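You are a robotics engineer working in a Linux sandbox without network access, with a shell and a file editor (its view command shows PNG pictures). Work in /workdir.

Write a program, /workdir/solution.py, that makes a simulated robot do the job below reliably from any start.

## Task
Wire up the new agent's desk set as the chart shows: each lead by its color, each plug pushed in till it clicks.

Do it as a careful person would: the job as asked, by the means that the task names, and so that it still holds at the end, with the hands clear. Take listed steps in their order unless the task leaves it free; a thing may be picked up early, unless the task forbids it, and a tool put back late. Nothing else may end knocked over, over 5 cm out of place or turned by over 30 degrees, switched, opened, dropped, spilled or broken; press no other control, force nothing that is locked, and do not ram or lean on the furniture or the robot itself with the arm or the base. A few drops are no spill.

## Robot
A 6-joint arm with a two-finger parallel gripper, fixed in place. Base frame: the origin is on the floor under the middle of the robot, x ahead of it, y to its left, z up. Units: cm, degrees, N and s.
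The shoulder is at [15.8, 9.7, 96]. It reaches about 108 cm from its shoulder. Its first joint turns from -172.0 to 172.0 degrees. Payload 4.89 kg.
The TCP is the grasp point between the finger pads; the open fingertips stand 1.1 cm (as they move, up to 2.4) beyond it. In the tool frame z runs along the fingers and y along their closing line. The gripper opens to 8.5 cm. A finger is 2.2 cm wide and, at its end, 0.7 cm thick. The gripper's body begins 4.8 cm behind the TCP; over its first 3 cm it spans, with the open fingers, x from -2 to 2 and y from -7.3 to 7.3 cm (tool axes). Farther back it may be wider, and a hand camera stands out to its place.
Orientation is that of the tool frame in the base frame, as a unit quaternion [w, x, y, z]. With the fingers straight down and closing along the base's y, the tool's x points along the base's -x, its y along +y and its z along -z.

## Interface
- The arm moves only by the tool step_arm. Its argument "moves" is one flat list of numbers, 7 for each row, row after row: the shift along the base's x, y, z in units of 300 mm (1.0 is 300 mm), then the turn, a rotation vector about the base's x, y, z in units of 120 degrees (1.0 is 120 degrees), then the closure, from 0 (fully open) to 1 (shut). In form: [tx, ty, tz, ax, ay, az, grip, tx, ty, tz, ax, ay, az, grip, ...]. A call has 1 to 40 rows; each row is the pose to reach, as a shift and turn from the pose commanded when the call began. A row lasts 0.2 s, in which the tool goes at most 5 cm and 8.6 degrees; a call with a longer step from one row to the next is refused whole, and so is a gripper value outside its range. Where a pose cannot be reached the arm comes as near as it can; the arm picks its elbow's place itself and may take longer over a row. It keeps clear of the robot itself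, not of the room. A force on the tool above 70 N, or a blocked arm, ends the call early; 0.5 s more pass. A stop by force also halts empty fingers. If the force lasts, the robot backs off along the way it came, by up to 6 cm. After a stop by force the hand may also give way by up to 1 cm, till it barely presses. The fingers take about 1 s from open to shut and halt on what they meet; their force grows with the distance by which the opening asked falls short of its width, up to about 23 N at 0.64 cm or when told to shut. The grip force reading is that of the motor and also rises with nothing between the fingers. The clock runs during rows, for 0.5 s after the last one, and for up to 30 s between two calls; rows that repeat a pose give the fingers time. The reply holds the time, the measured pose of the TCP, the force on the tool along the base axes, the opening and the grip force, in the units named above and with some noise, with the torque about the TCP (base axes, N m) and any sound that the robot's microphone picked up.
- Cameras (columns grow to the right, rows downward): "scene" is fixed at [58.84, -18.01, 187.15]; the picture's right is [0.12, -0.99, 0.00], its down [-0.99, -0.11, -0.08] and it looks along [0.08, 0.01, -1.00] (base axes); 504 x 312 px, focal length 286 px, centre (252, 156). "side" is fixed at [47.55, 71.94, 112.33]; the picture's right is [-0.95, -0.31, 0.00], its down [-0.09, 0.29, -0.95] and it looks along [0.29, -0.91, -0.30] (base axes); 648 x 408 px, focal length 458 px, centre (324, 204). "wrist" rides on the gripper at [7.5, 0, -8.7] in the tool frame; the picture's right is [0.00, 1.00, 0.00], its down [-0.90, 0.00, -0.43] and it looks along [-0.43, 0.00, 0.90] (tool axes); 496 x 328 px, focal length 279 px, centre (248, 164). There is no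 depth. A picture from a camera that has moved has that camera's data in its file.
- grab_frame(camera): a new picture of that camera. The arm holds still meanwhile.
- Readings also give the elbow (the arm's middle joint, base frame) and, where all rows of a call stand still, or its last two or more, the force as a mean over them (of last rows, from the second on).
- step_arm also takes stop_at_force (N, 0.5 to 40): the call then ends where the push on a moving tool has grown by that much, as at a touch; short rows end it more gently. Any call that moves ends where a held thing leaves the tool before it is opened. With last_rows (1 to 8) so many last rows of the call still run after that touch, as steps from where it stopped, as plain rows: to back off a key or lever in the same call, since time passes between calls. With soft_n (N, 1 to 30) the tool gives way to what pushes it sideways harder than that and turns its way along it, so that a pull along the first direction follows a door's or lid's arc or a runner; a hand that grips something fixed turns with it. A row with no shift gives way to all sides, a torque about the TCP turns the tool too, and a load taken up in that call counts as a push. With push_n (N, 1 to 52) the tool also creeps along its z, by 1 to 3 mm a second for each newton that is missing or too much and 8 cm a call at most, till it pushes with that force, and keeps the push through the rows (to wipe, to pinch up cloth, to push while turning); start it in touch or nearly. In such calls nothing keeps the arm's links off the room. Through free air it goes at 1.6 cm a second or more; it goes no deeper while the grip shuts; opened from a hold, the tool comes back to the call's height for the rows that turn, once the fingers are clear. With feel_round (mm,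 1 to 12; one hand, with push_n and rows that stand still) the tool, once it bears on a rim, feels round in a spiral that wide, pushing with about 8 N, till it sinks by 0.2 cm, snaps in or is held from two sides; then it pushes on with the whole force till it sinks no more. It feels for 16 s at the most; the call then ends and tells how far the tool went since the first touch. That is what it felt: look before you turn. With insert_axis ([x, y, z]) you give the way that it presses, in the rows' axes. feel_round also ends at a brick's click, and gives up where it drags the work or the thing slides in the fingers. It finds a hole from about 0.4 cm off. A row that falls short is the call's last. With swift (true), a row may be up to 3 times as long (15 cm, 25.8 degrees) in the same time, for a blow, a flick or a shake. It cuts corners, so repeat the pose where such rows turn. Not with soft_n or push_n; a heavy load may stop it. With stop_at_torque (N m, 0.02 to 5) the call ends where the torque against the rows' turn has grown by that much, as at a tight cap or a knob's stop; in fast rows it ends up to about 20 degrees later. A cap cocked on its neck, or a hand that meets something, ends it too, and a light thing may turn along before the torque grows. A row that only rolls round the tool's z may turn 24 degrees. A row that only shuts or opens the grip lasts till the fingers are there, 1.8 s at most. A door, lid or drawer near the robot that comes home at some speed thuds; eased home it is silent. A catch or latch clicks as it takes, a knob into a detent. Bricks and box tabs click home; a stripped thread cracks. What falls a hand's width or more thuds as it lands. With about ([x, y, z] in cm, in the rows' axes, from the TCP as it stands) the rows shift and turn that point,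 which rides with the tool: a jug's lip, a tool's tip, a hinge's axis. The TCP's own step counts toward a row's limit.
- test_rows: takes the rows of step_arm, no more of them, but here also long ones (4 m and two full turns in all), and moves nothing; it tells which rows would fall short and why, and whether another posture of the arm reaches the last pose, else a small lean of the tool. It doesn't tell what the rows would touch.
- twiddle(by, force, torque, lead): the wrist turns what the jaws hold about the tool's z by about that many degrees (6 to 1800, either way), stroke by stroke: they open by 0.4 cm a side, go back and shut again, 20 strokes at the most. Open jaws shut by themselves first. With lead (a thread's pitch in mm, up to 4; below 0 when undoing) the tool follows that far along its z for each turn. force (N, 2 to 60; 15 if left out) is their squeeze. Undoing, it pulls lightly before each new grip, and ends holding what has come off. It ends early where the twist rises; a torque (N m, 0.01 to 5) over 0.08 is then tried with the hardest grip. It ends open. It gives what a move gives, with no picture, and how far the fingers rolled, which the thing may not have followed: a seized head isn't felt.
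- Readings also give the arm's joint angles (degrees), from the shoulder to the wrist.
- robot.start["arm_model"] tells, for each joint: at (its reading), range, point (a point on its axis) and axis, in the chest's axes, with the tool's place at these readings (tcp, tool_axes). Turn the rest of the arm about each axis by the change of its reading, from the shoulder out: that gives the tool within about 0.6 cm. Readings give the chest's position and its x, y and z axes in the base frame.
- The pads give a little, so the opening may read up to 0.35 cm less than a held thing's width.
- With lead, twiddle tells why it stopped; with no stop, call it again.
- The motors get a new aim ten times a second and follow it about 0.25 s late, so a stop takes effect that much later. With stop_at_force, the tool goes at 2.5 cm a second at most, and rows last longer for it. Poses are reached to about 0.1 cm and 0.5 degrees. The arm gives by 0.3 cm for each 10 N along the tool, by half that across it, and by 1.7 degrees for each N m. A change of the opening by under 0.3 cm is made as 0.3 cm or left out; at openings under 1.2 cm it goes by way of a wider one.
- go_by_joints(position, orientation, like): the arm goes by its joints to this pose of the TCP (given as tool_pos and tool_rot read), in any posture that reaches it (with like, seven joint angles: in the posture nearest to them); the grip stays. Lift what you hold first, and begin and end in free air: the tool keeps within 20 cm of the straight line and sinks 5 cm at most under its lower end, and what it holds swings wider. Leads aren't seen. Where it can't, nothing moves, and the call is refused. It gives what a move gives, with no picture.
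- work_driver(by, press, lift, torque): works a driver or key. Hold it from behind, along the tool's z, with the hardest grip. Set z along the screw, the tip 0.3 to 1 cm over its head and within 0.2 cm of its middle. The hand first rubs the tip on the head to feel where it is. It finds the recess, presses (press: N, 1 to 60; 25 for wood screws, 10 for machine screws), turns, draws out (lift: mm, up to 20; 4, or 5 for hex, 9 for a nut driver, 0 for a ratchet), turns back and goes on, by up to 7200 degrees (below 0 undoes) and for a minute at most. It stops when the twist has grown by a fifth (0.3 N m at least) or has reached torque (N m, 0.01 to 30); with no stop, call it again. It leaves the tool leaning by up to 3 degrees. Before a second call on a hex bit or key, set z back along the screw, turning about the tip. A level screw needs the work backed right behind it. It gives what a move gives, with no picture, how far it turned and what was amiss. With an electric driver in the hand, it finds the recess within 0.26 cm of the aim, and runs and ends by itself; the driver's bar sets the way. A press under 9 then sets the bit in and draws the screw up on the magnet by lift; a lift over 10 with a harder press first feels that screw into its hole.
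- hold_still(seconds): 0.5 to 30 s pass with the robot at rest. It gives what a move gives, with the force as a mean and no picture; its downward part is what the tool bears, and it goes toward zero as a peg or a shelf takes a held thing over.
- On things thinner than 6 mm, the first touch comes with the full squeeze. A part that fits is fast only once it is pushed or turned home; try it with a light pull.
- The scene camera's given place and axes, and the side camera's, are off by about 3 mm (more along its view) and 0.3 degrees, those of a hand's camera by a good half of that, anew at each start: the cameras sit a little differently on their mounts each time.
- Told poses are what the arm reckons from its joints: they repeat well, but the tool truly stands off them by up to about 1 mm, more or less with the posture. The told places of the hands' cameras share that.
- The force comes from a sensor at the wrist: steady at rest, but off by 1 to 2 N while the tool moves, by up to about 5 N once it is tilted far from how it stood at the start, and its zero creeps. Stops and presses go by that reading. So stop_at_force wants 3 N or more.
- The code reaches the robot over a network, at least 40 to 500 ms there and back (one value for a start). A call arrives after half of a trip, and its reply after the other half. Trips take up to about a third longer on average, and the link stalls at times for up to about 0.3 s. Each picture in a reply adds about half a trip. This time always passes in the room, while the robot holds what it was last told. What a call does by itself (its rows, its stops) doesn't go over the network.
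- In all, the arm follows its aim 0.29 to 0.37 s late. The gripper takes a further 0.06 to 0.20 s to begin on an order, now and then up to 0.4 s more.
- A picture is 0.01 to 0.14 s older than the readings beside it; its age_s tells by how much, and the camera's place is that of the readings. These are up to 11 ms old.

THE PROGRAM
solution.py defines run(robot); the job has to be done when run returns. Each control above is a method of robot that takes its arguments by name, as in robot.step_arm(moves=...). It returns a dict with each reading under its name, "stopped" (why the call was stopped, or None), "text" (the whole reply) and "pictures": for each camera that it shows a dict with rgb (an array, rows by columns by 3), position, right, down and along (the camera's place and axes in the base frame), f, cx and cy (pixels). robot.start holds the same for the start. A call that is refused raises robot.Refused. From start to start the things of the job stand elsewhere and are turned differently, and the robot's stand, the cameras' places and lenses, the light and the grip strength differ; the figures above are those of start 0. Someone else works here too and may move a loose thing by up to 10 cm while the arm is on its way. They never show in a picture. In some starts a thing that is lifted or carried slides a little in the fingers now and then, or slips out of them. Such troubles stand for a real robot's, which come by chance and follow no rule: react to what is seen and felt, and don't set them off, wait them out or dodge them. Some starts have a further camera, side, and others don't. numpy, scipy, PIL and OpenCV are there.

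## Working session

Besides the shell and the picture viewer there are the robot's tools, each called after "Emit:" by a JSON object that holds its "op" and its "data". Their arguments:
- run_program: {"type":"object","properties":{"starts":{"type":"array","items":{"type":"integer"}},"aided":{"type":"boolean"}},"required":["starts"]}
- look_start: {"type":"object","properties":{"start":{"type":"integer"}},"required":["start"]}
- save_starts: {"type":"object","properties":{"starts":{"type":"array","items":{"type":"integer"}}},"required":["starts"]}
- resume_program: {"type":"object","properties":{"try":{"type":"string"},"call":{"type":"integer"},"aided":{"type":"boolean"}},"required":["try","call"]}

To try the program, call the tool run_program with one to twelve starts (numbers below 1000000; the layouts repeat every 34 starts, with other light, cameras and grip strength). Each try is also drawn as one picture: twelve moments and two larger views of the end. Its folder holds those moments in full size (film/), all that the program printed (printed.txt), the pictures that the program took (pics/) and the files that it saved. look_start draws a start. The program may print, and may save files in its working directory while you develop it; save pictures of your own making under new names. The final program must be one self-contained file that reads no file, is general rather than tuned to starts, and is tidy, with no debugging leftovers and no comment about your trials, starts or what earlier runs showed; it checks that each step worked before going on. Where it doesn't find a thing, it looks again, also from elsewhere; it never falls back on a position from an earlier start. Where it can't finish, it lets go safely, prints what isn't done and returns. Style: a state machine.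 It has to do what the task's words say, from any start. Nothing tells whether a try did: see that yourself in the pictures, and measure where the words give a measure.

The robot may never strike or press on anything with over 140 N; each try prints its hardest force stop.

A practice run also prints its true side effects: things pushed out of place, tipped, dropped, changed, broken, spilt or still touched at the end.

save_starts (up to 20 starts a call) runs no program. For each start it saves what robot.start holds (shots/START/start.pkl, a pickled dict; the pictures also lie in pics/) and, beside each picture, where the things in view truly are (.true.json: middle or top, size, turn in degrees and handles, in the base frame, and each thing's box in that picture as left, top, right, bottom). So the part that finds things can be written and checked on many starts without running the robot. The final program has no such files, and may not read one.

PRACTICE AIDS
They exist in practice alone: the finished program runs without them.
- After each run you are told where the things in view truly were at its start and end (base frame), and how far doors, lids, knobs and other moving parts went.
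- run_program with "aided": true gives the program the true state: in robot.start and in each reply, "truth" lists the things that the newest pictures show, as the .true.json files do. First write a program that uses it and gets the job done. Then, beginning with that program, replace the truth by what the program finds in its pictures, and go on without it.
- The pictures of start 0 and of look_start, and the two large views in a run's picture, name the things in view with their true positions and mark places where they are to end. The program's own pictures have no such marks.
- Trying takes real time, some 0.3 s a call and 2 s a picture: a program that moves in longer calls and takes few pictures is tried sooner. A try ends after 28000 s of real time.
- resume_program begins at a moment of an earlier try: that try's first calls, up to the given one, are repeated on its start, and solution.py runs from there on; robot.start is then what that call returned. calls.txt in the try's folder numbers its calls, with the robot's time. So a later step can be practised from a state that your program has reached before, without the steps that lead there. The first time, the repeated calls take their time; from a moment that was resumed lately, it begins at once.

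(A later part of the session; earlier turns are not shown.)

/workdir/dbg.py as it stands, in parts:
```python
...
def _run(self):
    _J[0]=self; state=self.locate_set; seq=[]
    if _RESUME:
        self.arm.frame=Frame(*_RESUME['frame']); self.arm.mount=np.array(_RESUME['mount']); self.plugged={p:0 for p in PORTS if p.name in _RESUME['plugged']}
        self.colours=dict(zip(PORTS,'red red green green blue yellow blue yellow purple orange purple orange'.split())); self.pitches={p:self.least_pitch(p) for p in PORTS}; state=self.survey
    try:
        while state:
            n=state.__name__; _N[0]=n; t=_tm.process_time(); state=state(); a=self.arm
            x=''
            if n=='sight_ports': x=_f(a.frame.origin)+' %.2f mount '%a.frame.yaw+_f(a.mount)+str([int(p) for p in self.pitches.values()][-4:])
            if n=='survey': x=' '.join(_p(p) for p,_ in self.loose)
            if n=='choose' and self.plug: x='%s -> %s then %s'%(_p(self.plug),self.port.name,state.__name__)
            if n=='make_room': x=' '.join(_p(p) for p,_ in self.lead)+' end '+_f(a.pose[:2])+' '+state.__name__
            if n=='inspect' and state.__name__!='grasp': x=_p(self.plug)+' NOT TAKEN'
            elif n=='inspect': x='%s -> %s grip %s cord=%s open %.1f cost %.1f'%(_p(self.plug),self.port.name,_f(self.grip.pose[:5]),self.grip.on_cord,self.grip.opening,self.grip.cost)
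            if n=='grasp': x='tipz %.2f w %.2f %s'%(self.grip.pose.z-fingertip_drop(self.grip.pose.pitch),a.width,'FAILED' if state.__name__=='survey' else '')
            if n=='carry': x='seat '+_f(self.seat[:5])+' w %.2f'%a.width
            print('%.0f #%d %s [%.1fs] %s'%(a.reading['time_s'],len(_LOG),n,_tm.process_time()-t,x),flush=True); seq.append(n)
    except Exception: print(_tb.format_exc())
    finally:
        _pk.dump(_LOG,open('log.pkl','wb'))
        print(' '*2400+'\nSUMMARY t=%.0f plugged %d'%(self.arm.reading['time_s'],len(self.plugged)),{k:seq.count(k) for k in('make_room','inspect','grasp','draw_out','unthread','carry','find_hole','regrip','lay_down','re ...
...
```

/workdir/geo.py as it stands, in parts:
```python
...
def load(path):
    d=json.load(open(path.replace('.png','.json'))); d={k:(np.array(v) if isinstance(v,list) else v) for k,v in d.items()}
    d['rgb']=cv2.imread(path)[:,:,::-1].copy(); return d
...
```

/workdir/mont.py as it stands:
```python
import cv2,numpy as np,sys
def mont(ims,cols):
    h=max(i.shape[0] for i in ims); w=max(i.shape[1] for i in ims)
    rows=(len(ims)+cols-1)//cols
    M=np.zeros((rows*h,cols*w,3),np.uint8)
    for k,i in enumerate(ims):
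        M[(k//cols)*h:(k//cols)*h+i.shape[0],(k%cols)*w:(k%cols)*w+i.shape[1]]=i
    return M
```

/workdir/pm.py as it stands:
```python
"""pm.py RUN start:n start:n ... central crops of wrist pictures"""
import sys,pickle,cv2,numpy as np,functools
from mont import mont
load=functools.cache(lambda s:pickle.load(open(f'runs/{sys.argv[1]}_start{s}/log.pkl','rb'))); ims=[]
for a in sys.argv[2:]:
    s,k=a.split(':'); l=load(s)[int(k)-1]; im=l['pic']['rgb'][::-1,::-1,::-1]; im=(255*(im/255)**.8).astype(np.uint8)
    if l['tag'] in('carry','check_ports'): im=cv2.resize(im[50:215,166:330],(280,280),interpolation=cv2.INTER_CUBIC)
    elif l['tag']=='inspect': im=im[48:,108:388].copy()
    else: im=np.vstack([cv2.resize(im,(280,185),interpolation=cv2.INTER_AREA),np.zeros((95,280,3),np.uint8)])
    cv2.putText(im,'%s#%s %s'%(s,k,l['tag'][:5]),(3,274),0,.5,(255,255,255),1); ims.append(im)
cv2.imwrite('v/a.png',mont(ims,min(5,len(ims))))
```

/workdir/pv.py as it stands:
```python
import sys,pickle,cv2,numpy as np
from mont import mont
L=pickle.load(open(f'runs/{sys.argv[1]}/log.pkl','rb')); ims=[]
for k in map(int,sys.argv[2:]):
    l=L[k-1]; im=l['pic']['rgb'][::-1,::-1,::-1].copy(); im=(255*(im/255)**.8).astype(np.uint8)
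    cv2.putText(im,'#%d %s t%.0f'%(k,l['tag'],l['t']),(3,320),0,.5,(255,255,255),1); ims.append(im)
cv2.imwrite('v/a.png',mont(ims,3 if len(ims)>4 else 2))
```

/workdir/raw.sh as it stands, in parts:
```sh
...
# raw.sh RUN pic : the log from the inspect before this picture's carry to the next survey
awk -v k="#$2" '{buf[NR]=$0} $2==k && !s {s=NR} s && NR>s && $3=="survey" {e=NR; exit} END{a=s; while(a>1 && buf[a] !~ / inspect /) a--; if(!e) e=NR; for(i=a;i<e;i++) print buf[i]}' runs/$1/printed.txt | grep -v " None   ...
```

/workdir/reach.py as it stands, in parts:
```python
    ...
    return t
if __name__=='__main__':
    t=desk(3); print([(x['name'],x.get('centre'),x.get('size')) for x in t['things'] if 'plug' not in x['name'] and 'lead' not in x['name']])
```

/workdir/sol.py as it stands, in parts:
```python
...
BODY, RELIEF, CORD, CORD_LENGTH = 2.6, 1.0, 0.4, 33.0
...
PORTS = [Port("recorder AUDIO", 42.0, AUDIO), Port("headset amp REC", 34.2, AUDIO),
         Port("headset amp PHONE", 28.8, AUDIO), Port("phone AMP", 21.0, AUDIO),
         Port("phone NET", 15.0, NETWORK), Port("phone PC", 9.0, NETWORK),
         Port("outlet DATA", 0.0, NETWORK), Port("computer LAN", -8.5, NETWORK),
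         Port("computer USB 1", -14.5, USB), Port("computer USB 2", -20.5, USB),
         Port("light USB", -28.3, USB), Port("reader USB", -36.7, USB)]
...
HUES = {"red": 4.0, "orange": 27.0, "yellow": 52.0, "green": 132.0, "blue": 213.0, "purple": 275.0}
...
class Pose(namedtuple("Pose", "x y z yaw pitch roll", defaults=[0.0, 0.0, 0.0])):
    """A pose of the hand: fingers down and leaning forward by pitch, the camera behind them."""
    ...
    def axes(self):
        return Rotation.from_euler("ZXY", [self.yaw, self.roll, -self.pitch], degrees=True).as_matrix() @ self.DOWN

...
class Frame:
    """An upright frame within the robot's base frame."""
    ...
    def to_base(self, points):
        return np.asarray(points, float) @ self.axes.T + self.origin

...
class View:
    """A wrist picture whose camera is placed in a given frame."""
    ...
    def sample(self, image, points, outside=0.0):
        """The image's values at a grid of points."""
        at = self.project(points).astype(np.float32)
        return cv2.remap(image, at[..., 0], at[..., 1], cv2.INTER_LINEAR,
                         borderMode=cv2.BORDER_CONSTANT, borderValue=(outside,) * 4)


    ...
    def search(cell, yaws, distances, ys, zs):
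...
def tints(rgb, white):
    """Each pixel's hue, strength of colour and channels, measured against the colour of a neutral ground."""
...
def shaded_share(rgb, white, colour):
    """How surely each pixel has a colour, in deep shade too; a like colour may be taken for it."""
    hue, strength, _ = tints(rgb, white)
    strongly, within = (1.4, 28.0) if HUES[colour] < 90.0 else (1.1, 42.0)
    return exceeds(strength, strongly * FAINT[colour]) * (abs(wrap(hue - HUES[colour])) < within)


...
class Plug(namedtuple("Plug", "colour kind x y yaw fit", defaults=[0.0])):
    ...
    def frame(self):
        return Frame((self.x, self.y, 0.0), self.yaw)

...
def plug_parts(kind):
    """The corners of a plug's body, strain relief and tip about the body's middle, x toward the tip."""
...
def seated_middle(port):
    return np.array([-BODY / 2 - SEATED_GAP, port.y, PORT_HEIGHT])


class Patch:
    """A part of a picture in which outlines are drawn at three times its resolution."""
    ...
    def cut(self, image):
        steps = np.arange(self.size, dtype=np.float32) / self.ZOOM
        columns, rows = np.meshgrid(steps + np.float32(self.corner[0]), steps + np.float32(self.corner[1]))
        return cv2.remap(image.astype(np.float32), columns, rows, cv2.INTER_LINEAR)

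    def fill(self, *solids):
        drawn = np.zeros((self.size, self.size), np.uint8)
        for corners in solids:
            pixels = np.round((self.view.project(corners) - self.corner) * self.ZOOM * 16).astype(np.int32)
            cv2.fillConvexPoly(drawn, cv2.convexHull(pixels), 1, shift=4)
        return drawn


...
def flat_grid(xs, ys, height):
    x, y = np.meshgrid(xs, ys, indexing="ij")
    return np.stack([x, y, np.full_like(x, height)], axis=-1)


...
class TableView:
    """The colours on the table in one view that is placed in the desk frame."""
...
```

```bash
cd /workdir && grep -v '^ *$' runs/018_start643962/printed.txt | sed -n '/sight_ports/p;/-> light USB grip/,$p' | grep -v "survey \[\|choose \[" | sed 's/\[[0-9.]*s\] //; s/^ *//; s/stopped in row [0-9]*: the force on the tool changed.*aske/STOP/; s/\([0-9]\.[0-9][0-9]\)[0-9]*/\1/g; s/cord=False//' | cut -c1-130 | head -95
```

```text
23 #7 sight_ports (81.65 -25.61 74.14) -0.08 mount (0.04 0.03 -0.12)[18, 18, 18, 18]
231 #29 inspect pur(-18.2 -33.0 -78 f0.88) -> light USB grip (-19.70 -26.00 2.60 -77.75 6.00) cord=True open 1.6 cost 5.1
call (-19.70 -26.02 2.41) F (0.10 0.70 0.50) w 1.65 4.0 STOP 
fingers 0.0 at z -0.02 -> z 0.00 w 0.29 F (0.16 0.45 -0.27)
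241 #29 grasp tipz 0.00 w 0.29 
244 #29 draw_out 
261 #29 lay_down 
277 #33 inspect pur(-18.7 -28.0 -52 f0.89) -> light USB grip (-19.18 -27.36 2.76 -51.78 18.00)  open 2.9 cost 0.0
fingers 1.5 at z 0.14 -> z 0.15 w 1.71 F (1.01 0.94 0.29)
fingers 0.0 at z 0.15 -> z 0.15 w 1.71 F (1.05 0.89 0.18)
288 #33 grasp tipz 0.15 w 1.71 
rear y=-28.3 0.36 0.04 fit 0.96
299 #34 carry seat (-2.41 -28.33 5.64 0.00 18.01) w 1.71
call (-2.94 -28.32 5.76) F (-11.04 2.06 3.08) w 1.71 13.0 stopped in row 16: the force on the tool changed by as much as was ask 
304 #34 find_hole 
call (-2.94 -28.32 5.77) F (-0.26 0.19 -0.37) w 1.71 None  
call (-2.91 -28.35 5.78) F (-0.90 0.10 -0.30) w 1.68 17.83 STOP 
call (-2.94 -28.34 5.76) F (-1.62 0.18 0.30) w 1.68 None  
call (-2.91 -28.36 5.78) F (-1.30 0.20 1.30) w 1.68 21.47 STOP 
call (-2.93 -28.34 5.77) F (-1.43 -0.60 0.50) w 1.68 None  
call (-3.78 -28.36 5.71) F (1.30 0.50 -0.50) w 1.68 25.0  
314 #34 press_home 
call (-3.73 -28.30 5.43) F (1.20 0.50 -0.70) w 1.68 8.0  
call (-3.10 -28.32 5.49) F (-0.70 -0.20 -0.30) w 1.68 13.0 stopped in row 11: the force on the tool changed by as much as was ask 
call (-3.66 -28.36 5.48) F (1.20 1.10 -0.70) w 1.68 None  
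call (-3.73 -28.33 5.83) F (0.80 0.50 -0.80) w 1.68 8.0  
call (-2.88 -28.33 5.77) F (-10.68 1.82 -0.89) w 1.68 13.0  
324 #34 find_hole 
call (-2.88 -28.32 5.77) F (-1.10 0.40 -1.10) w 1.68 7.51 STOP 
call (-2.91 -28.34 5.76) F (-1.81 1.68 -1.97) w 1.68 None  
call (-2.88 -28.34 5.77) F (-0.90 -0.00 -1.50) w 1.68 21.38 STOP 
call (-2.90 -28.34 5.76) F (-2.58 0.33 -1.66) w 1.68 None  
call (-3.82 -28.29 5.80) F (1.70 0.50 -0.50) w 1.68 25.0  
333 #34 press_home 
call (-3.74 -28.36 5.29) F (1.20 0.00 -0.40) w 1.68 8.0  
call (-3.13 -28.41 5.32) F (-0.30 -0.40 -0.60) w 1.68 13.0 stopped in row 11: the force on the tool changed by as much as was ask 
call (-3.70 -28.40 5.28) F (1.30 0.30 -0.60) w 1.68 None  
call (-3.71 -28.39 6.06) F (1.20 0.40 -1.00) w 1.68 8.0  
call (-3.71 -28.31 6.05) F (1.10 0.50 -0.60) w 1.68 8.0  
call (-3.16 -28.30 6.04) F (-0.40 0.50 -1.10) w 1.68 13.0 stopped in row 10: the force on the tool changed by as much as was ask 
call (-3.65 -28.23 6.05) F (1.90 0.40 -0.50) w 1.68 None  
call (-3.74 -28.20 5.63) F (1.00 0.30 -0.30) w 1.68 8.0  
call (-2.92 -28.28 5.77) F (-11.12 1.01 2.53) w 1.68 13.0 stopped in row 12: the force on the tool changed by as much as was ask 
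349 #34 find_hole 
call (-2.93 -28.29 5.77) F (-0.94 0.06 -0.69) w 1.68 None  
call (-2.90 -28.32 5.77) F (-1.90 0.80 0.40) w 1.68 17.06 STOP 
call (-2.93 -28.28 5.77) F (-1.51 0.32 0.66) w 1.68 None  
call (-2.88 -28.32 5.79) F (-1.00 0.30 0.90) w 1.68 21.48 STOP 
call (-2.91 -28.28 5.77) F (-1.88 -0.04 1.00) w 1.68 None  
call (-3.78 -28.30 5.72) F (2.10 0.30 -1.20) w 1.68 25.0  
360 #34 press_home 
call (-3.76 -28.51 5.61) F (1.40 0.10 -0.20) w 1.68 8.0  
call (-3.13 -28.47 5.66) F (-0.50 0.40 -0.90) w 1.68 13.0 stopped in row 10: the force on the tool changed by as much as was ask 
call (-3.71 -28.52 5.68) F (0.80 0.50 -0.60) w 1.68 None  
call (-3.70 -28.40 5.04) F (1.80 0.70 -0.70) w 1.68 8.0  
call (-3.67 -28.23 5.03) F (1.40 0.10 -0.40) w 1.68 8.0  
call (-3.70 -28.39 5.06) F (1.30 -0.10 -1.20) w 1.68 8.0  
call (-3.10 -28.41 5.03) F (-0.20 -0.20 -1.00) w 1.68 13.0 stopped in row 10: the force on the tool changed by as much as was ask 
call (-3.68 -28.44 5.04) F (1.00 0.30 -0.80) w 1.68 None  
call (-3.69 -28.28 4.82) F (1.30 0.50 -0.50) w 1.68 8.0  
call (-3.75 -28.33 4.83) F (1.30 0.80 -0.80) w 1.68 8.0  
call (-3.12 -28.35 4.80) F (-0.50 0.50 -0.30) w 1.68 13.0 stopped in row 11: the force on the tool changed by as much as was ask 
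call (-3.70 -28.37 4.79) F (1.80 -0.50 -0.40) w 1.68 None  
call (-3.67 -28.36 6.24) F (0.80 0.50 -1.10) w 1.68 8.0  
call (-3.12 -28.34 6.24) F (0.30 0.10 -0.80) w 1.68 13.0 stopped in row 10: the force on the tool changed by as much as was ask 
call (-3.72 -28.36 6.21) F (1.10 0.10 -0.60) w 1.68 None  
385 #34 find_hole 
398 #34 lay_down 
414 #38 inspect pur(-5.9 -28.3 -3 f0.87) -> light USB grip (-6.70 -28.26 2.76 -3.06 18.00)  open 2.9 cost 0.0
fingers 1.5 at z 0.10 -> z 0.09 w 1.68 F (1.35 0.56 0.18)
fingers 0.0 at z 0.09 -> z 0.09 w 1.68 F (1.37 0.55 0.21)
425 #38 grasp tipz 0.09 w 1.68 
rear y=-28.3 0.48 0.04 fit 0.95
432 #39 carry seat (-2.33 -28.31 5.59 0.00 18.30) w 1.68
call (-2.68 -28.34 5.76) F (-7.52 1.45 4.57) w 1.68 13.0  
436 #39 find_hole 
call (-2.67 -28.34 5.78) F (-1.00 0.60 2.20) w 1.68 10.77 STOP 
call (-2.70 -28.32 5.76) F (-1.72 -0.41 3.14) w 1.68 None  
call (-2.65 -28.34 5.81) F (-0.90 -0.20 2.70) w 1.68 21.58 STOP 
call (-2.65 -28.34 5.81) F (-0.69 -0.06 2.52) w 1.68 None  
443 #39 press_home 
The plug in the light USB port is not surely home; pressing it again.
call (-2.61 -28.35 5.76) F (0.33 0.38 0.25) w 3.68 None  
call (-2.82 -28.32 5.10) F (1.70 -0.40 0.20) w 3.68 5.0  
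call (-2.81 -28.31 5.06) F (1.09 -0.25 0.15) w 0.0 None  
fingers 0.0 at z 2.46 -> z 2.42 w 0.00 F (1.09 -0.25 0.15)
449 #39 regrip 
The purple lead has slipped out of the fingers; looking for it.
452 #39 recover 
469 #43 inspect pur(-3.7 -28.4 -7 f0.90) -> light USB grip (-4.51 -28.32 2.76 -6.57 18.00)  open 2.9 cost 0.0
fingers 1.5 at z 0.11 -> z 0.12 w 1.71 F (1.34 0.15 0.49)
fingers 0.0 at z 0.12 -> z 0.13 w 1.68 F (1.30 0.14 0.45)
480 #43 grasp tipz 0.13 w 1.68 
rear y=-28.2 0.40 0.00 fit 0.95
486 #44 carry seat (-2.28 -28.31 5.62 0.00 17.97) w 1.68
```

```bash
cd /workdir && python pm.py 018 643962:29 643962:31 643962:33 643962:34 643962:36 643962:38 643962:39 643962:41 643962:43 643962:44; grep -v '^ *$' runs/018_start643962/printed.txt | sed -n '/#44 carry/,$p' | grep "inspect\|rear\|carry\|fingers 0.0" | sed 's/\[[0-9.]*s\] //; s/^ *//; s/cord=False//' | cut -c1-110 | head -36
```

```text
486 #44 carry seat (-2.28 -28.31 5.62 0.00 17.97) w 1.68
fingers 0.0 at z 2.47 -> z 2.47 w 0.00 F (1.31 0.63 0.15)
519 #47 choose pur(-3.6 -28.7 -6 f0.86) -> light USB then inspect
526 #48 inspect pur(-3.7 -28.6 -6 f0.90) -> light USB grip (-4.51 -28.54 2.76 -5.89 18.00)  open 2.9 cost 0.0
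fingers 0.0 at z 0.09 -> z 0.09 w 1.71 F (1.57 0.63 -0.11)
rear y=-28.3 0.40 0.04 fit 0.96
543 #49 carry seat (-2.32 -28.34 5.58 0.00 17.88) w 1.71
fingers 0.0 at z 2.48 -> z 2.48 w 0.00 F (1.45 0.16 -0.13)
575 #52 choose pur(-3.0 -28.3 -4 f0.87) -> light USB then inspect
581 #53 inspect pur(-3.2 -28.3 -4 f0.91) -> light USB grip (-4.01 -28.20 2.76 -4.20 18.00)  open 2.9 cost 0.0
fingers 0.0 at z 0.08 -> z 0.09 w 1.68 F (1.72 0.32 0.37)
rear y=-28.3 0.32 0.04 fit 0.96
598 #54 carry seat (-2.35 -28.36 5.58 0.00 18.07) w 1.68
fingers 0.0 at z 2.43 -> z 2.43 w 0.00 F (1.57 0.82 0.39)
632 #57 choose pur(-4.5 -29.4 -10 f0.85) -> light USB then inspect
638 #58 inspect pur(-4.6 -29.4 -10 f0.88) -> light USB grip (-5.47 -29.27 2.76 -10.21 18.00)  open 2.9 cost 0.
fingers 0.0 at z 0.07 -> z 0.07 w 1.68 F (1.10 0.70 0.46)
rear y=-28.3 0.48 0.04 fit 0.95
655 #59 carry seat (-2.33 -28.33 5.56 0.00 17.82) w 1.68
fingers 0.0 at z 2.30 -> z 2.30 w 0.00 F (1.12 0.37 0.33)
692 #62 choose pur(-2.4 -28.1 -4 f0.88) -> light USB then inspect
698 #63 inspect pur(-2.6 -28.1 -5 f0.92) -> light USB grip (-3.43 -28.00 2.76 -5.20 18.00)  open 2.9 cost 0.0
fingers 0.0 at z 0.05 -> z 0.05 w 1.71 F (1.15 0.47 -0.12)
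rear y=-28.3 0.36 0.00 fit 0.96
716 #64 carry seat (-2.33 -28.32 5.55 0.00 18.19) w 1.68
fingers 0.0 at z 2.46 -> z 2.46 w 0.00 F (1.69 0.45 0.18)
749 #67 choose pur(-3.1 -28.4 -5 f0.86) -> light USB then inspect
755 #68 inspect pur(-3.1 -28.4 -6 f0.91) -> light USB grip (-3.97 -28.33 2.76 -5.83 18.00)  open 2.9 cost 0.0
fingers 0.0 at z 0.15 -> z 0.16 w 1.68 F (1.55 0.80 0.38)
rear y=-28.3 0.36 0.04 fit 0.96
772 #69 carry seat (-2.33 -28.35 5.65 0.00 17.73) w 1.68
fingers 0.0 at z 2.50 -> z 2.49 w 0.00 F (1.70 0.97 0.35)
808 #72 choose pur(-3.3 -28.3 -5 f0.86) -> light USB then inspect
815 #73 inspect pur(-3.4 -28.3 -6 f0.90) -> light USB grip (-4.22 -28.20 2.76 -5.70 18.00)  open 2.9 cost 0.0
fingers 0.0 at z 0.15 -> z 0.15 w 1.71 F (1.18 0.61 0.34)
rear y=-28.3 0.36 0.00 fit 0.95
```

View /workdir/v/a.png

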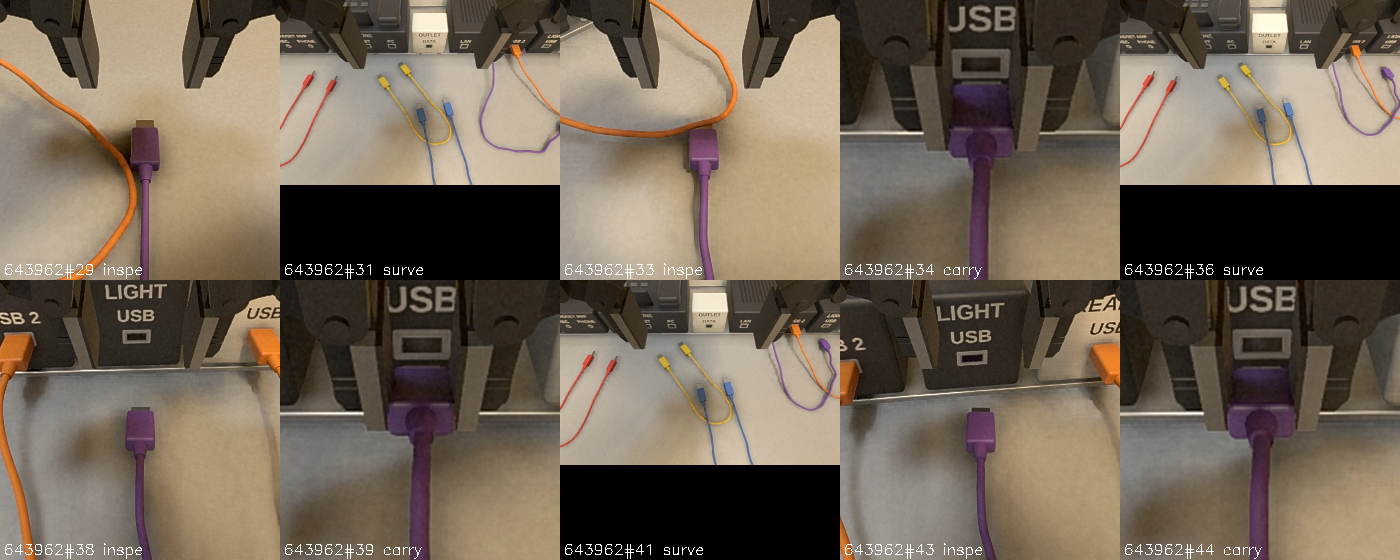

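```bash
cd /workdir && grep -v '^ *$' runs/018_start504411/printed.txt | sed -n '/unthread \[/,$p' | grep "inspect\|fingers\|grasp\|STOP\|regrip\|pop\|lay_down\|recover" | sed 's/\[[0-9.]*s\] //; s/^ *//; s/cord=False//' | cut -c1-125 | tail -48
```

```text
993 #94 choose red(-21.0 20.1 -129 f0.88) -> headset amp REC then inspect
1000 #95 inspect red(-21.3 20.0 -128 f0.93) -> headset amp REC grip (-20.75 20.64 2.76 -128.27 18.00)  open 2.3 cost 0.0
fingers 0.9 at z 0.05 -> z 0.05 w 1.12 F (-0.06 1.23 -0.50)
fingers 0.0 at z 0.05 -> z 0.05 w 1.12 F (-0.04 1.17 -0.55)
1010 #95 grasp tipz 0.05 w 1.12 
fingers 0.0 at z 2.39 -> z 2.41 w 1.08 F (0.68 -0.69 1.15)
1064 #96 regrip 
fingers 0.0 at z 2.39 -> z 2.40 w 1.12 F (-0.38 -0.15 0.64)
1081 #96 regrip 
SUMMARY t=1128 plugged 11 {'make_room': 3, 'inspect': 22, 'grasp': 22, 'draw_out': 3, 'unthread': 1, 'carry': 11, 'find_hole'
```

```bash
cd /workdir && grep -v '^ *$' runs/018_start504411/printed.txt | grep -n "inspect \[\|grasp \[\|unthread \[\|make_room \[" | sed 's/\[[0-9.]*s\] //; s/^[0-9]*://; s/cord=False//; s/ grip (\S* \S* \S* / (/' | cut -c1-105 | sed -n '17,44p'
```

```text
476 #49 make_room red(-5.3 24.0 2 f0.85) red(-13.3 17.6 -0 f0.80) end (-38.08 23.50) survey
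486 #52 inspect yel(-22.6 11.8 -11 f0.89) -> computer LAN (-10.98 18.00)  open 2.7 cost 0.0
498 #52 grasp tipz 0.16 w 1.48 
536 #55 inspect yel(-18.9 18.6 81 f0.86) -> phone PC (81.22 6.00) cord=True open 1.6 cost 5.9
546 #55 grasp tipz 0.01 w 0.33 
572 #57 inspect yel(-19.8 16.8 52 f0.87) -> phone PC (116.60 6.00) cord=True open 1.6 cost 5.3
584 #57 grasp tipz 0.11 w 0.33 
609 #59 inspect yel(-12.4 13.2 29 f0.87) -> phone PC (73.61 6.00) cord=True open 1.6 cost 11.3
621 #59 grasp tipz 0.08 w 2.44 FAILED
632 #62 inspect yel(-12.3 13.3 27 f0.88) -> phone PC (81.76 6.00) cord=True open 1.6 cost 14.2
644 #62 grasp tipz 0.08 w 2.41 FAILED
656 #65 inspect yel(-12.3 13.4 28 f0.93) -> phone PC (28.15 6.00) cord=True open 1.6 cost 17.6
666 #65 grasp tipz 0.08 w 2.44 FAILED
676 #68 inspect yel(-12.4 13.3 27 f0.92) -> phone PC (82.32 6.00) cord=True open 1.6 cost 17.5
687 #68 grasp tipz 0.08 w 2.41 FAILED
699 #71 inspect yel(-12.3 13.4 27 f0.89) -> phone PC (27.05 6.00) cord=True open 1.6 cost 21.6
708 #71 grasp tipz 0.08 w 2.37 FAILED
718 #74 inspect yel(-12.3 13.2 26 f0.88) -> phone PC (86.32 6.00) cord=True open 1.6 cost 22.1
730 #74 grasp tipz 0.08 w 2.37 FAILED
742 #77 inspect yel(-12.3 13.4 28 f0.92) -> phone PC (27.74 6.00) cord=True open 1.6 cost 23.6
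751 #77 grasp tipz 0.08 w 2.37 FAILED
762 #80 inspect yel(-12.3 13.4 27 f0.88) -> phone PC (87.26 6.00) cord=True open 1.6 cost 26.0
773 #80 grasp tipz 0.08 w 2.37 FAILED
784 #83 inspect gre(-14.4 29.3 -13 f0.92) -> headset amp PHONE (-13.49 18.00)  open 2.3 cost 0.0
795 #83 grasp tipz 0.13 w 1.12 
828 #87 inspect gre(-19.5 15.9 -52 f0.93) -> phone AMP (-52.34 18.00)  open 2.3 cost 0.0
839 #87 grasp tipz 0.16 w 1.12 
900 #91 inspect red(-21.0 21.7 80 f0.93) -> recorder AUDIO (79.60 18.00)  open 2.3 cost 0.0
```

```bash
cd /workdir && python pv.py 018_start504411 53 55 56 57 58 59 60 65; grep -v '^ *$' runs/018_start504411/printed.txt | sed -n '/#59 inspect/,/#65 grasp/p' | grep -v "survey\|choose" | cut -c1-130
```

```text
609 #59 inspect [0.5s] yel(-12.4 13.2 29 f0.87) -> phone PC grip (-18.18 9.37 2.60 73.61 6.00) cord=True open 1.6 cost 11.3
      call (-18.14 9.32 2.94) F (0.00 -1.30 1.30) w 1.64 4.0 stopped in row 6: the force on the tool changed by as much as was ask
The grip on the yellow lead did not hold; trying anew.
      fingers 2.4 at z 0.42 -> z 0.37 w 2.41 F (-1.12 -1.21 1.37)
621 #59 grasp [0.0s] tipz 0.08 w 2.44 FAILED
632 #62 inspect [0.6s] yel(-12.3 13.3 27 f0.88) -> phone PC grip (-18.13 9.00 2.60 81.76 6.00) cord=True open 1.6 cost 14.2
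      call (-18.11 8.94 2.90) F (0.00 -0.90 2.00) w 1.6 4.0 stopped in row 6: the force on the tool changed by as much as was aske
The grip on the yellow lead did not hold; trying anew.
      fingers 2.4 at z 0.38 -> z 0.34 w 2.41 F (-0.85 -0.98 1.93)
644 #62 grasp [0.0s] tipz 0.08 w 2.41 FAILED
656 #65 inspect [0.5s] yel(-12.3 13.4 28 f0.93) -> phone PC grip (-17.36 10.87 2.60 28.15 6.00) cord=True open 1.6 cost 17.6
      call (-17.31 10.90 3.12) F (0.00 -0.40 1.10) w 1.64 4.0 stopped in row 5: the force on the tool changed by as much as was as
The grip on the yellow lead did not hold; trying anew.
      fingers 2.4 at z 0.59 -> z 0.54 w 2.41 F (-0.32 -0.43 -0.03)
666 #65 grasp [0.0s] tipz 0.08 w 2.44 FAILED
```

View /workdir/v/a.png

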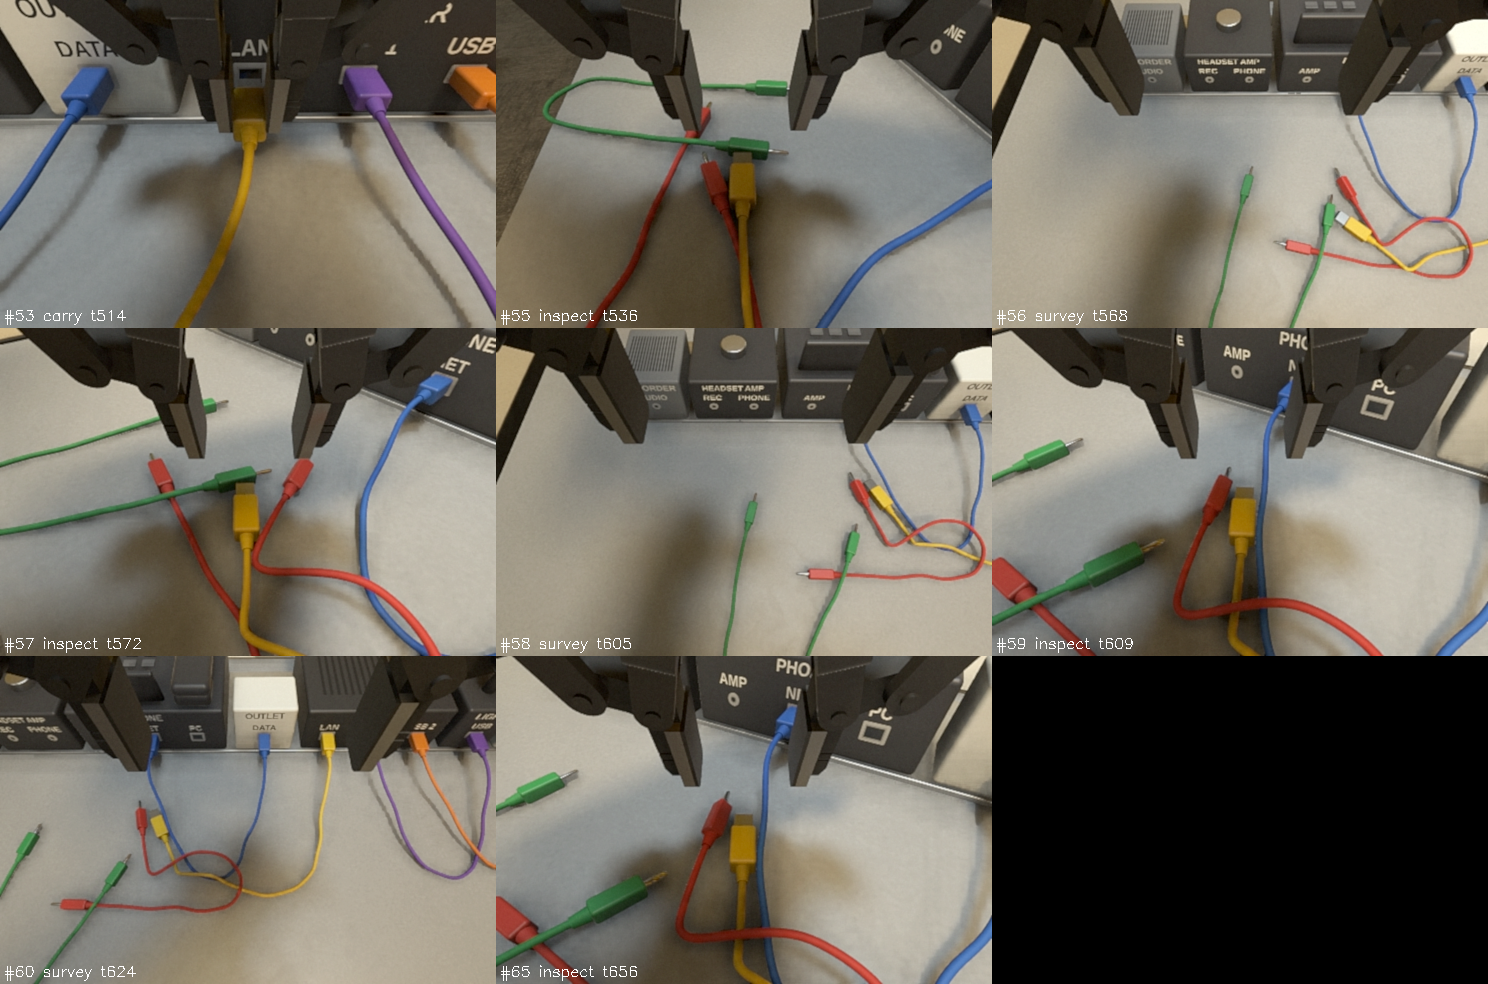

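```bash
cd /workdir && cat > t11.py <<'E'
"""collect carry pictures with what followed"""
import glob,pickle,re,sys,numpy as np,sol
from sol import *
out=[]
for d in sorted(glob.glob('runs/01[4568]_start*')):
    log=pickle.load(open(d+'/log.pkl','rb')); txt=[l for l in open(d+'/printed.txt').read().split('\n') if l.strip()]
    port=None
    for i,l in enumerate(txt):
        m=re.search(r'inspect .*-> (.*) grip',l)
        if m: port=[p for p in PORTS if p.name==m.group(1)][0]
        m=re.match(r'\d+ #(\d+) carry .*seat \((.*)\)',l)
        if m and txt[i-1].strip().startswith('rear'):
            k=int(m.group(1)); seat=Pose(*map(float,m.group(2).split())); e=log[k-1]
            rest=[]
            for l2 in txt[i+1:]:
                if ' survey ' in l2: break
                rest.append(l2)
            calls=[re.match(r'\s+call \((.*?)\) F \((.*?)\) w \S+ (\S+)',x) for x in rest]; calls=[c for c in calls if c]
            ent=[c for c in calls if c.group(3)=='13.0']
            dz=np.nan
            if ent:
                p=list(map(float,ent[0].group(1).split())); F=list(map(float,ent[0].group(2).split())); dz=p[2]-seat.z+(F[2]-0.5)/76
            out.append(dict(run=d[5:],k=k,e=e,port=port.name,seat=tuple(seat),dz=dz,entries=len(ent),regrip=sum(' regrip ' in x for x in rest),ok=any(' release ' in x for x in rest),rear=txt[i-1].split()[2:4]))
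pickle.dump(out,open('carry.pkl','wb')); print(len(out))
for o in out:
    if o['regrip'] or o['entries']!=1 or not o['ok'] or abs(float(o['rear'][0]))>0.25: print(o['run'],o['k'],o['port'],'pitch %.0f'%o['seat'][4],'rear',o['rear'][0],'dz %.2f'%o['dz'],'entries',o['entries'],'regrip',o['regrip'],o['ok'])
r=np.array([float(o['rear'][0]) for o in out]); dz=np.array([o['dz'] for o in out]); print(np.percentile(r,[1,5,25,50,75,95,99]), np.nanpercentile(dz,[1,5,25,50,75,95,99]))
E
python t11.py
```

```text
584
014_start79 63 phone NET pitch 18 rear 0.12 dz -0.01 entries 1 regrip 1 True
014_start82 34 headset amp PHONE pitch 18 rear 0.12 dz -0.01 entries 1 regrip 1 True
014_start82 99 phone NET pitch 18 rear 0.20 dz 0.00 entries 1 regrip 1 True
014_start87 37 headset amp PHONE pitch 18 rear -0.52 dz -0.04 entries 1 regrip 1 True
014_start89 61 phone AMP pitch 18 rear 0.44 dz 0.04 entries 1 regrip 1 True
015_start108 38 headset amp PHONE pitch 18 rear 0.12 dz 0.01 entries 1 regrip 1 True
015_start110 25 recorder AUDIO pitch 18 rear 0.68 dz -0.04 entries 1 regrip 0 True
016_start120 44 outlet DATA pitch 18 rear 0.16 dz 0.09 entries 1 regrip 1 True
016_start123 69 phone AMP pitch 18 rear 0.20 dz 0.04 entries 1 regrip 1 True
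016_start123 78 headset amp REC pitch 18 rear 0.00 dz 0.12 entries 3 regrip 2 True
016_start127 48 light USB pitch 18 rear -0.12 dz 0.04 entries 6 regrip 0 True
016_start128 48 reader USB pitch 32 rear 0.30 dz 0.01 entries 1 regrip 0 True
016_start133 15 reader USB pitch 18 rear 0.08 dz 0.07 entries 2 regrip 0 True
018_start504411 88 phone AMP pitch 18 rear 0.52 dz 0.09 entries 1 regrip 1 True
018_start504411 96 headset amp REC pitch 18 rear -0.04 dz -0.02 entries 5 regrip 2 True
018_start519813 63 phone AMP pitch 18 rear 0.32 dz 0.05 entries 1 regrip 1 True
018_start531048 67 phone PC pitch 18 rear 0.04 dz -0.03 entries 3 regrip 1 False
018_start56239 53 headset amp REC pitch 18 rear -0.08 dz -0.23 entries 1 regrip 1 True
018_start56239 57 phone NET pitch 18 rear 0.00 dz 0.11 entries 3 regrip 0 True
018_start56239 69 headset amp PHONE pitch 18 rear 0.12 dz -0.05 entries 1 regrip 1 True
018_start571339 38 reader USB pitch 48 rear 0.29 dz -0.03 entries 2 regrip 0 True
018_start624649 100 phone NET pitch 18 rear -0.12 dz -0.18 entries 1 regrip 1 True
018_start643962 34 light USB pitch 18 rear 0.36 dz 0.15 entries 10 regrip 0 False
018_start643962 39 light USB pitch 18 rear 0.48 dz 0.22 entries 1 regrip 1 False
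018_start643962 44 light USB pitch 18 rear 0.40 dz 0.17 entries 1 regrip 1 False
018_start643962 49 light USB pitch 18 rear 0.40 dz 0.20 entries 1 regrip 1 False
018_start643962 54 light USB pitch 18 rear 0.32 dz 0.21 entries 1 regrip 1 False
018_start643962 59 light USB pitch 18 rear 0.48 dz 0.20 entries 1 regrip 1 False
018_start643962 64 light USB pitch 18 rear 0.36 dz 0.20 entries 1 regrip 1 False
018_start643962 69 light USB pitch 18 rear 0.36 dz 0.18 entries 1 regrip 1 False
018_start643962 74 light USB pitch 18 rear 0.36 dz 0.24 entries 1 regrip 1 False
[-0.12 -0.04  0.    0.04  0.08  0.16  0.4 ] [-0.15537368 -0.1115     -0.06542763 -0.03993421 -0.01631579  0.033625
  0.18445789]
```

```bash
cd /workdir && cat > t12.py <<'E'
import pickle,sys,numpy as np,cv2,random
from sol import *
from mont import mont
D=pickle.load(open('carry.pkl','rb')); COL=dict(zip([p.name for p in PORTS],'red red green green blue yellow blue yellow purple orange purple orange'.split()))
def setup(o):
    e=o['e']; port=[p for p in PORTS if p.name==o['port']][0]; view=View(e['pic'],e['mount'],Frame(*e['frame'])); here=Pose(*e['pose']); seat=Pose(*o['seat'])
    middle=here.position+here.axes@seat.axes.T@(seated_middle(port)-seat.position)
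    if 'white' not in o: o['white']=TableView(view,e['width'],[p for p in PORTS if p.name in e['plugged']]).white
    return view,COL[port.name],o['white'],port.kind,middle,here.yaw
if __name__=='__main__':
    for o in D: setup(o)
    pickle.dump(D,open('carry.pkl','wb'))
    random.seed(1)
    sel=[o for o in D if (o['run'][9:],o['k']) in [('643962',39),('643962',44),('89',61),('504411',88),('519813',63),('87',37),('110',25),('56239',53)]]+random.sample(D,12)
    ims=[]
    for o in sel:
        view,colour,white,kind,middle,yaw=setup(o); patch=Patch(view,middle,2.6); frame=Frame(middle,yaw)
        im=np.dstack([patch.cut(view.rgb[...,c]) for c in (2,1,0)]); im=(255*(im/255)**.55).astype(np.uint8)
        m=patch.fill(*(frame.to_base(p) for p in plug_parts(kind)[:2])); own=(patch.cut(shaded_share(view.rgb,white,colour))>0.5).astype(np.uint8)
        cv2.drawContours(im,cv2.findContours(m,0,1)[0],-1,(255,255,255),1); cv2.drawContours(im,cv2.findContours(own,1,1)[0],-1,(255,255,0),1)
        w=im.shape[1]; im=cv2.resize(im[::-1,::-1][:,int(w*.22):int(w*.78)],(140,250)); cv2.putText(im,'%s#%d %s'%(o['run'][9:],o['k'],o['rear'][0]),(2,244),0,.4,(255,255,255),1); ims.append(im)
    cv2.imwrite('v/a.png',mont(ims,10))
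E
python t12.py
```

```text
(no output)
```

View /workdir/v/a.png

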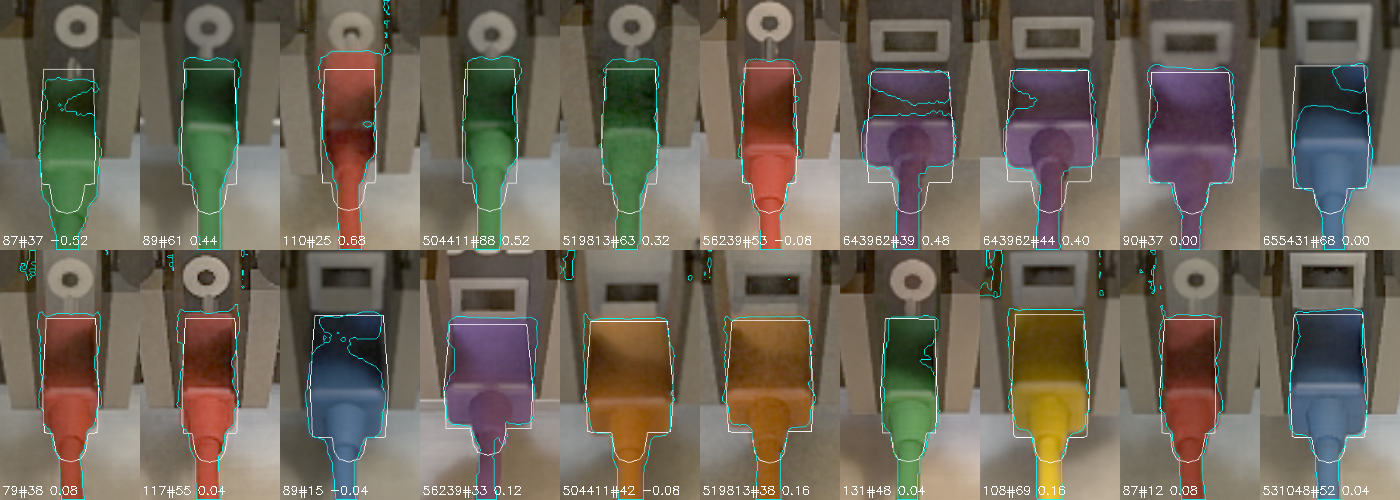

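```bash
cd /workdir && cat > t13.py <<'E'
from t12 import *
def front_offset(view, colour, white, kind, frame, mode):
    xs=np.arange(-1.5,1.5,0.03)
    pts=frame.to_base(flat_grid(BODY/2+xs, np.linspace(-0.3,0.3,9)*kind.width, kind.height/2-0.04))
    share=view.sample(shaded_share(view.rgb,white,colour),pts).mean(axis=1)
    hue,strength,ratio=tints(view.rgb,white)
    chroma=view.sample((strength*ratio.max(axis=2)*np.cos(np.radians(hue-HUES[colour]))).astype(np.float32),pts).mean(axis=1)
    drop=-ndimage.gaussian_filter1d(chroma,2.0,order=1)
    if mode==0:
        i=np.argmax(np.cumsum(share-0.25)); near=abs(xs-xs[i])<0.25
        return xs[np.argmax(drop*near)], share[max(i-15,0):i].mean()
    if mode==1:
        i=np.argmax(np.cumsum(share-0.25)); return xs[i], share[max(i-15,0):i].mean()
    if mode==2:
        ahead=ndimage.maximum_filter1d(chroma,15,origin=-7)
        sc=drop/(ndimage.gaussian_filter1d(abs(chroma),4.0)+0.03); i=np.argmax(sc); near=abs(xs-xs[i])<0.2
        return xs[np.argmax(drop*near)], share[max(i-15,0):i].mean()
R=[]
for o in D:
    view,colour,white,kind,middle,yaw=setup(o); fr=Frame(middle,yaw)
    o['f']=[front_offset(view,colour,white,kind,fr,m) for m in range(3)]; o['c']=colour
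np.set_printoptions(precision=2,suppress=True,linewidth=150)
good=[o for o in D if o['ok'] and not o['regrip'] and o['entries']==1 and o['seat'][4]<20]
for m in range(3):
    for c in HUES:
        d=np.array([float(o['rear'][0])-o['f'][m][0] for o in good if o['c']==c]); f=np.array([o['f'][m][0] for o in good if o['c']==c])
        print(m,c,len(d),np.percentile(d,[0,3,25,50,75,97,100]),np.percentile(f,[0,3,50,97,100]))
for o in D:
    if o not in good and o['run'][9:]!='643962' or (o['run'][9:]=='643962' and o['k'] in (34,39,44)): print(o['run'][9:],o['k'],o['c'][:3],'p%.0f'%o['seat'][4],'rear',o['rear'][0],'front',np.array([f[0] for f in o['f']]),'dz %.2f'%o['dz'],o['entries'],o['regrip'])
E
sed -i 's/if o not in good and/if not any(o is g for g in good) and/' t13.py; python t13.py
```

```text
0 red 92 [-0.31 -0.21 -0.12 -0.1  -0.06 -0.01 -0.  ] [0.03 0.06 0.18 0.3  0.72]
0 orange 89 [-0.26 -0.21 -0.12 -0.07 -0.04  0.01  0.03] [-0.03  0.05  0.15  0.24  0.27]
0 yellow 95 [-0.23 -0.19 -0.13 -0.1  -0.07 -0.02  0.01] [0.   0.02 0.15 0.24 0.27]
0 green 87 [-0.24 -0.2  -0.12 -0.08 -0.06  0.01  0.03] [0.   0.03 0.15 0.25 0.33]
0 blue 91 [-0.27 -0.2  -0.02  1.33  1.45  1.53  1.57] [-1.44 -1.42 -1.26  0.24  0.27]
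0 purple 89 [-0.28 -0.19 -0.1  -0.07 -0.04 -0.01  0.05] [-0.03  0.    0.09  0.22  0.27]
1 red 92 [-0.46 -0.3  -0.2  -0.14 -0.1  -0.03 -0.  ] [0.03 0.09 0.21 0.36 0.72]
1 orange 89 [-0.25 -0.2  -0.12 -0.06 -0.02  0.03  0.08] [-0.03  0.    0.12  0.24  0.3 ]
1 yellow 95 [-0.23 -0.18 -0.12 -0.09 -0.06  0.01  0.03] [0.   0.03 0.12 0.24 0.27]
1 green 87 [-0.32 -0.28 -0.18 -0.15 -0.12 -0.05 -0.02] [0.06 0.09 0.21 0.36 0.39]
1 blue 91 [-0.27 -0.09  0.02  1.38  1.54  1.63  1.66] [-1.5  -1.5  -1.38  0.13  0.27]
1 purple 89 [-0.37 -0.27 -0.16 -0.09 -0.04  0.01  0.04] [-0.03  0.    0.12  0.31  0.36]
2 red 92 [-0.31 -0.21 -0.12 -0.1  -0.06 -0.01 -0.  ] [0.03 0.06 0.18 0.3  0.72]
2 orange 89 [-0.54 -0.23 -0.12 -0.07 -0.04  0.01  0.03] [-0.03  0.05  0.15  0.24  0.54]
2 yellow 95 [-0.23 -0.19 -0.13 -0.1  -0.07 -0.02  0.01] [0.   0.02 0.15 0.24 0.27]
2 green 87 [-0.24 -0.2  -0.12 -0.08 -0.06  0.01  0.03] [0.   0.03 0.15 0.25 0.33]
2 blue 91 [-1.07 -1.02 -0.08 -0.01  0.05  0.18  1.53] [-1.41 -0.22  0.09  1.03  1.11]
2 purple 89 [-1.   -0.84 -0.11 -0.07 -0.04 -0.01  0.05] [-0.03  0.    0.09  0.85  0.96]
79 63 blu p18 rear 0.12 front [0.03 0.03 0.03] dz -0.01 1 1
82 34 gre p18 rear 0.12 front [0.09 0.12 0.09] dz -0.01 1 1
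82 99 blu p18 rear 0.20 front [0.12 0.09 0.12] dz 0.00 1 1
87 37 gre p18 rear -0.52 front [-0.42 -0.39 -0.42] dz -0.04 1 1
89 61 gre p18 rear 0.44 front [0.33 0.39 0.33] dz 0.04 1 1
105 33 pur p25 rear 0.20 front [0.3  0.42 0.33] dz -0.04 1 0
105 38 ora p48 rear 0.23 front [ 0.09 -0.15  1.29] dz 0.05 1 0
108 38 gre p18 rear 0.12 front [0.12 0.15 0.12] dz 0.01 1 1
117 52 red p25 rear 0.12 front [0.15 0.18 0.15] dz -0.01 1 0
118 68 pur p40 rear 0.11 front [1.02 1.26 0.93] dz 0.05 1 0
120 44 blu p18 rear 0.16 front [-1.38 -1.5   0.09] dz 0.09 1 1
123 69 gre p18 rear 0.20 front [0.18 0.21 0.18] dz 0.04 1 1
123 78 red p18 rear 0.00 front [-0.18 -0.09 -0.18] dz 0.12 3 2
125 12 ora p48 rear 0.12 front [-1.44 -1.5   0.99] dz 0.03 1 0
125 31 pur p25 rear 0.04 front [0.12 0.18 0.12] dz -0.00 1 0
127 36 ora p32 rear 0.17 front [0.09 0.06 1.35] dz -0.02 1 0
127 48 pur p18 rear -0.12 front [0.24 0.33 0.24] dz 0.04 6 0
128 48 ora p32 rear 0.30 front [0.33 0.27 0.33] dz 0.01 1 0
133 15 ora p18 rear 0.08 front [0.27 0.24 0.27] dz 0.07 2 0
504411 88 gre p18 rear 0.52 front [0.39 0.45 0.39] dz 0.09 1 1
504411 96 red p18 rear -0.04 front [-0.42 -0.33 -0.42] dz -0.02 5 2
519813 63 gre p18 rear 0.32 front [0.27 0.36 0.27] dz 0.05 1 1
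531048 67 yel p18 rear 0.04 front [0.18 0.18 0.18] dz -0.03 3 1
56239 33 pur p25 rear 0.12 front [0.24 0.33 0.24] dz 0.01 1 0
56239 38 ora p48 rear 0.23 front [-0.36 -0.48  0.96] dz -0.01 1 0
56239 53 red p18 rear -0.08 front [0.24 0.3  0.24] dz -0.23 1 1
56239 57 blu p18 rear 0.00 front [-0.12 -0.15 -0.12] dz 0.11 3 0
56239 69 gre p18 rear 0.12 front [0.09 0.15 0.09] dz -0.05 1 1
566794 94 gre p40 rear 0.19 front [0.63 0.84 0.81] dz -0.03 1 0
571339 33 pur p25 rear 0.08 front [0.18 0.27 0.18] dz -0.02 1 0
571339 38 ora p48 rear 0.29 front [0.69 0.45 1.11] dz -0.03 2 0
624649 100 blu p18 rear -0.12 front [-0.06  0.    0.  ] dz -0.18 1 1
643962 34 pur p18 rear 0.36 front [0.06 0.15 0.06] dz 0.15 10 0
643962 39 pur p18 rear 0.48 front [0.   0.06 0.  ] dz 0.22 1 1
643962 44 pur p18 rear 0.40 front [-0.06  0.   -0.06] dz 0.17 1 1/workdir/t13.py:11: RuntimeWarning: Mean of empty slice.
  return xs[np.argmax(drop*near)], share[max(i-15,0):i].mean()
numpy/_core/_methods.py:144: RuntimeWarning: invalid value encountered in divide
  ret = ret.dtype.type(ret / rcount)
/workdir/t13.py:13: RuntimeWarning: Mean of empty slice.
  i=np.argmax(np.cumsum(share-0.25)); return xs[i], share[max(i-15,0):i].mean()
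```

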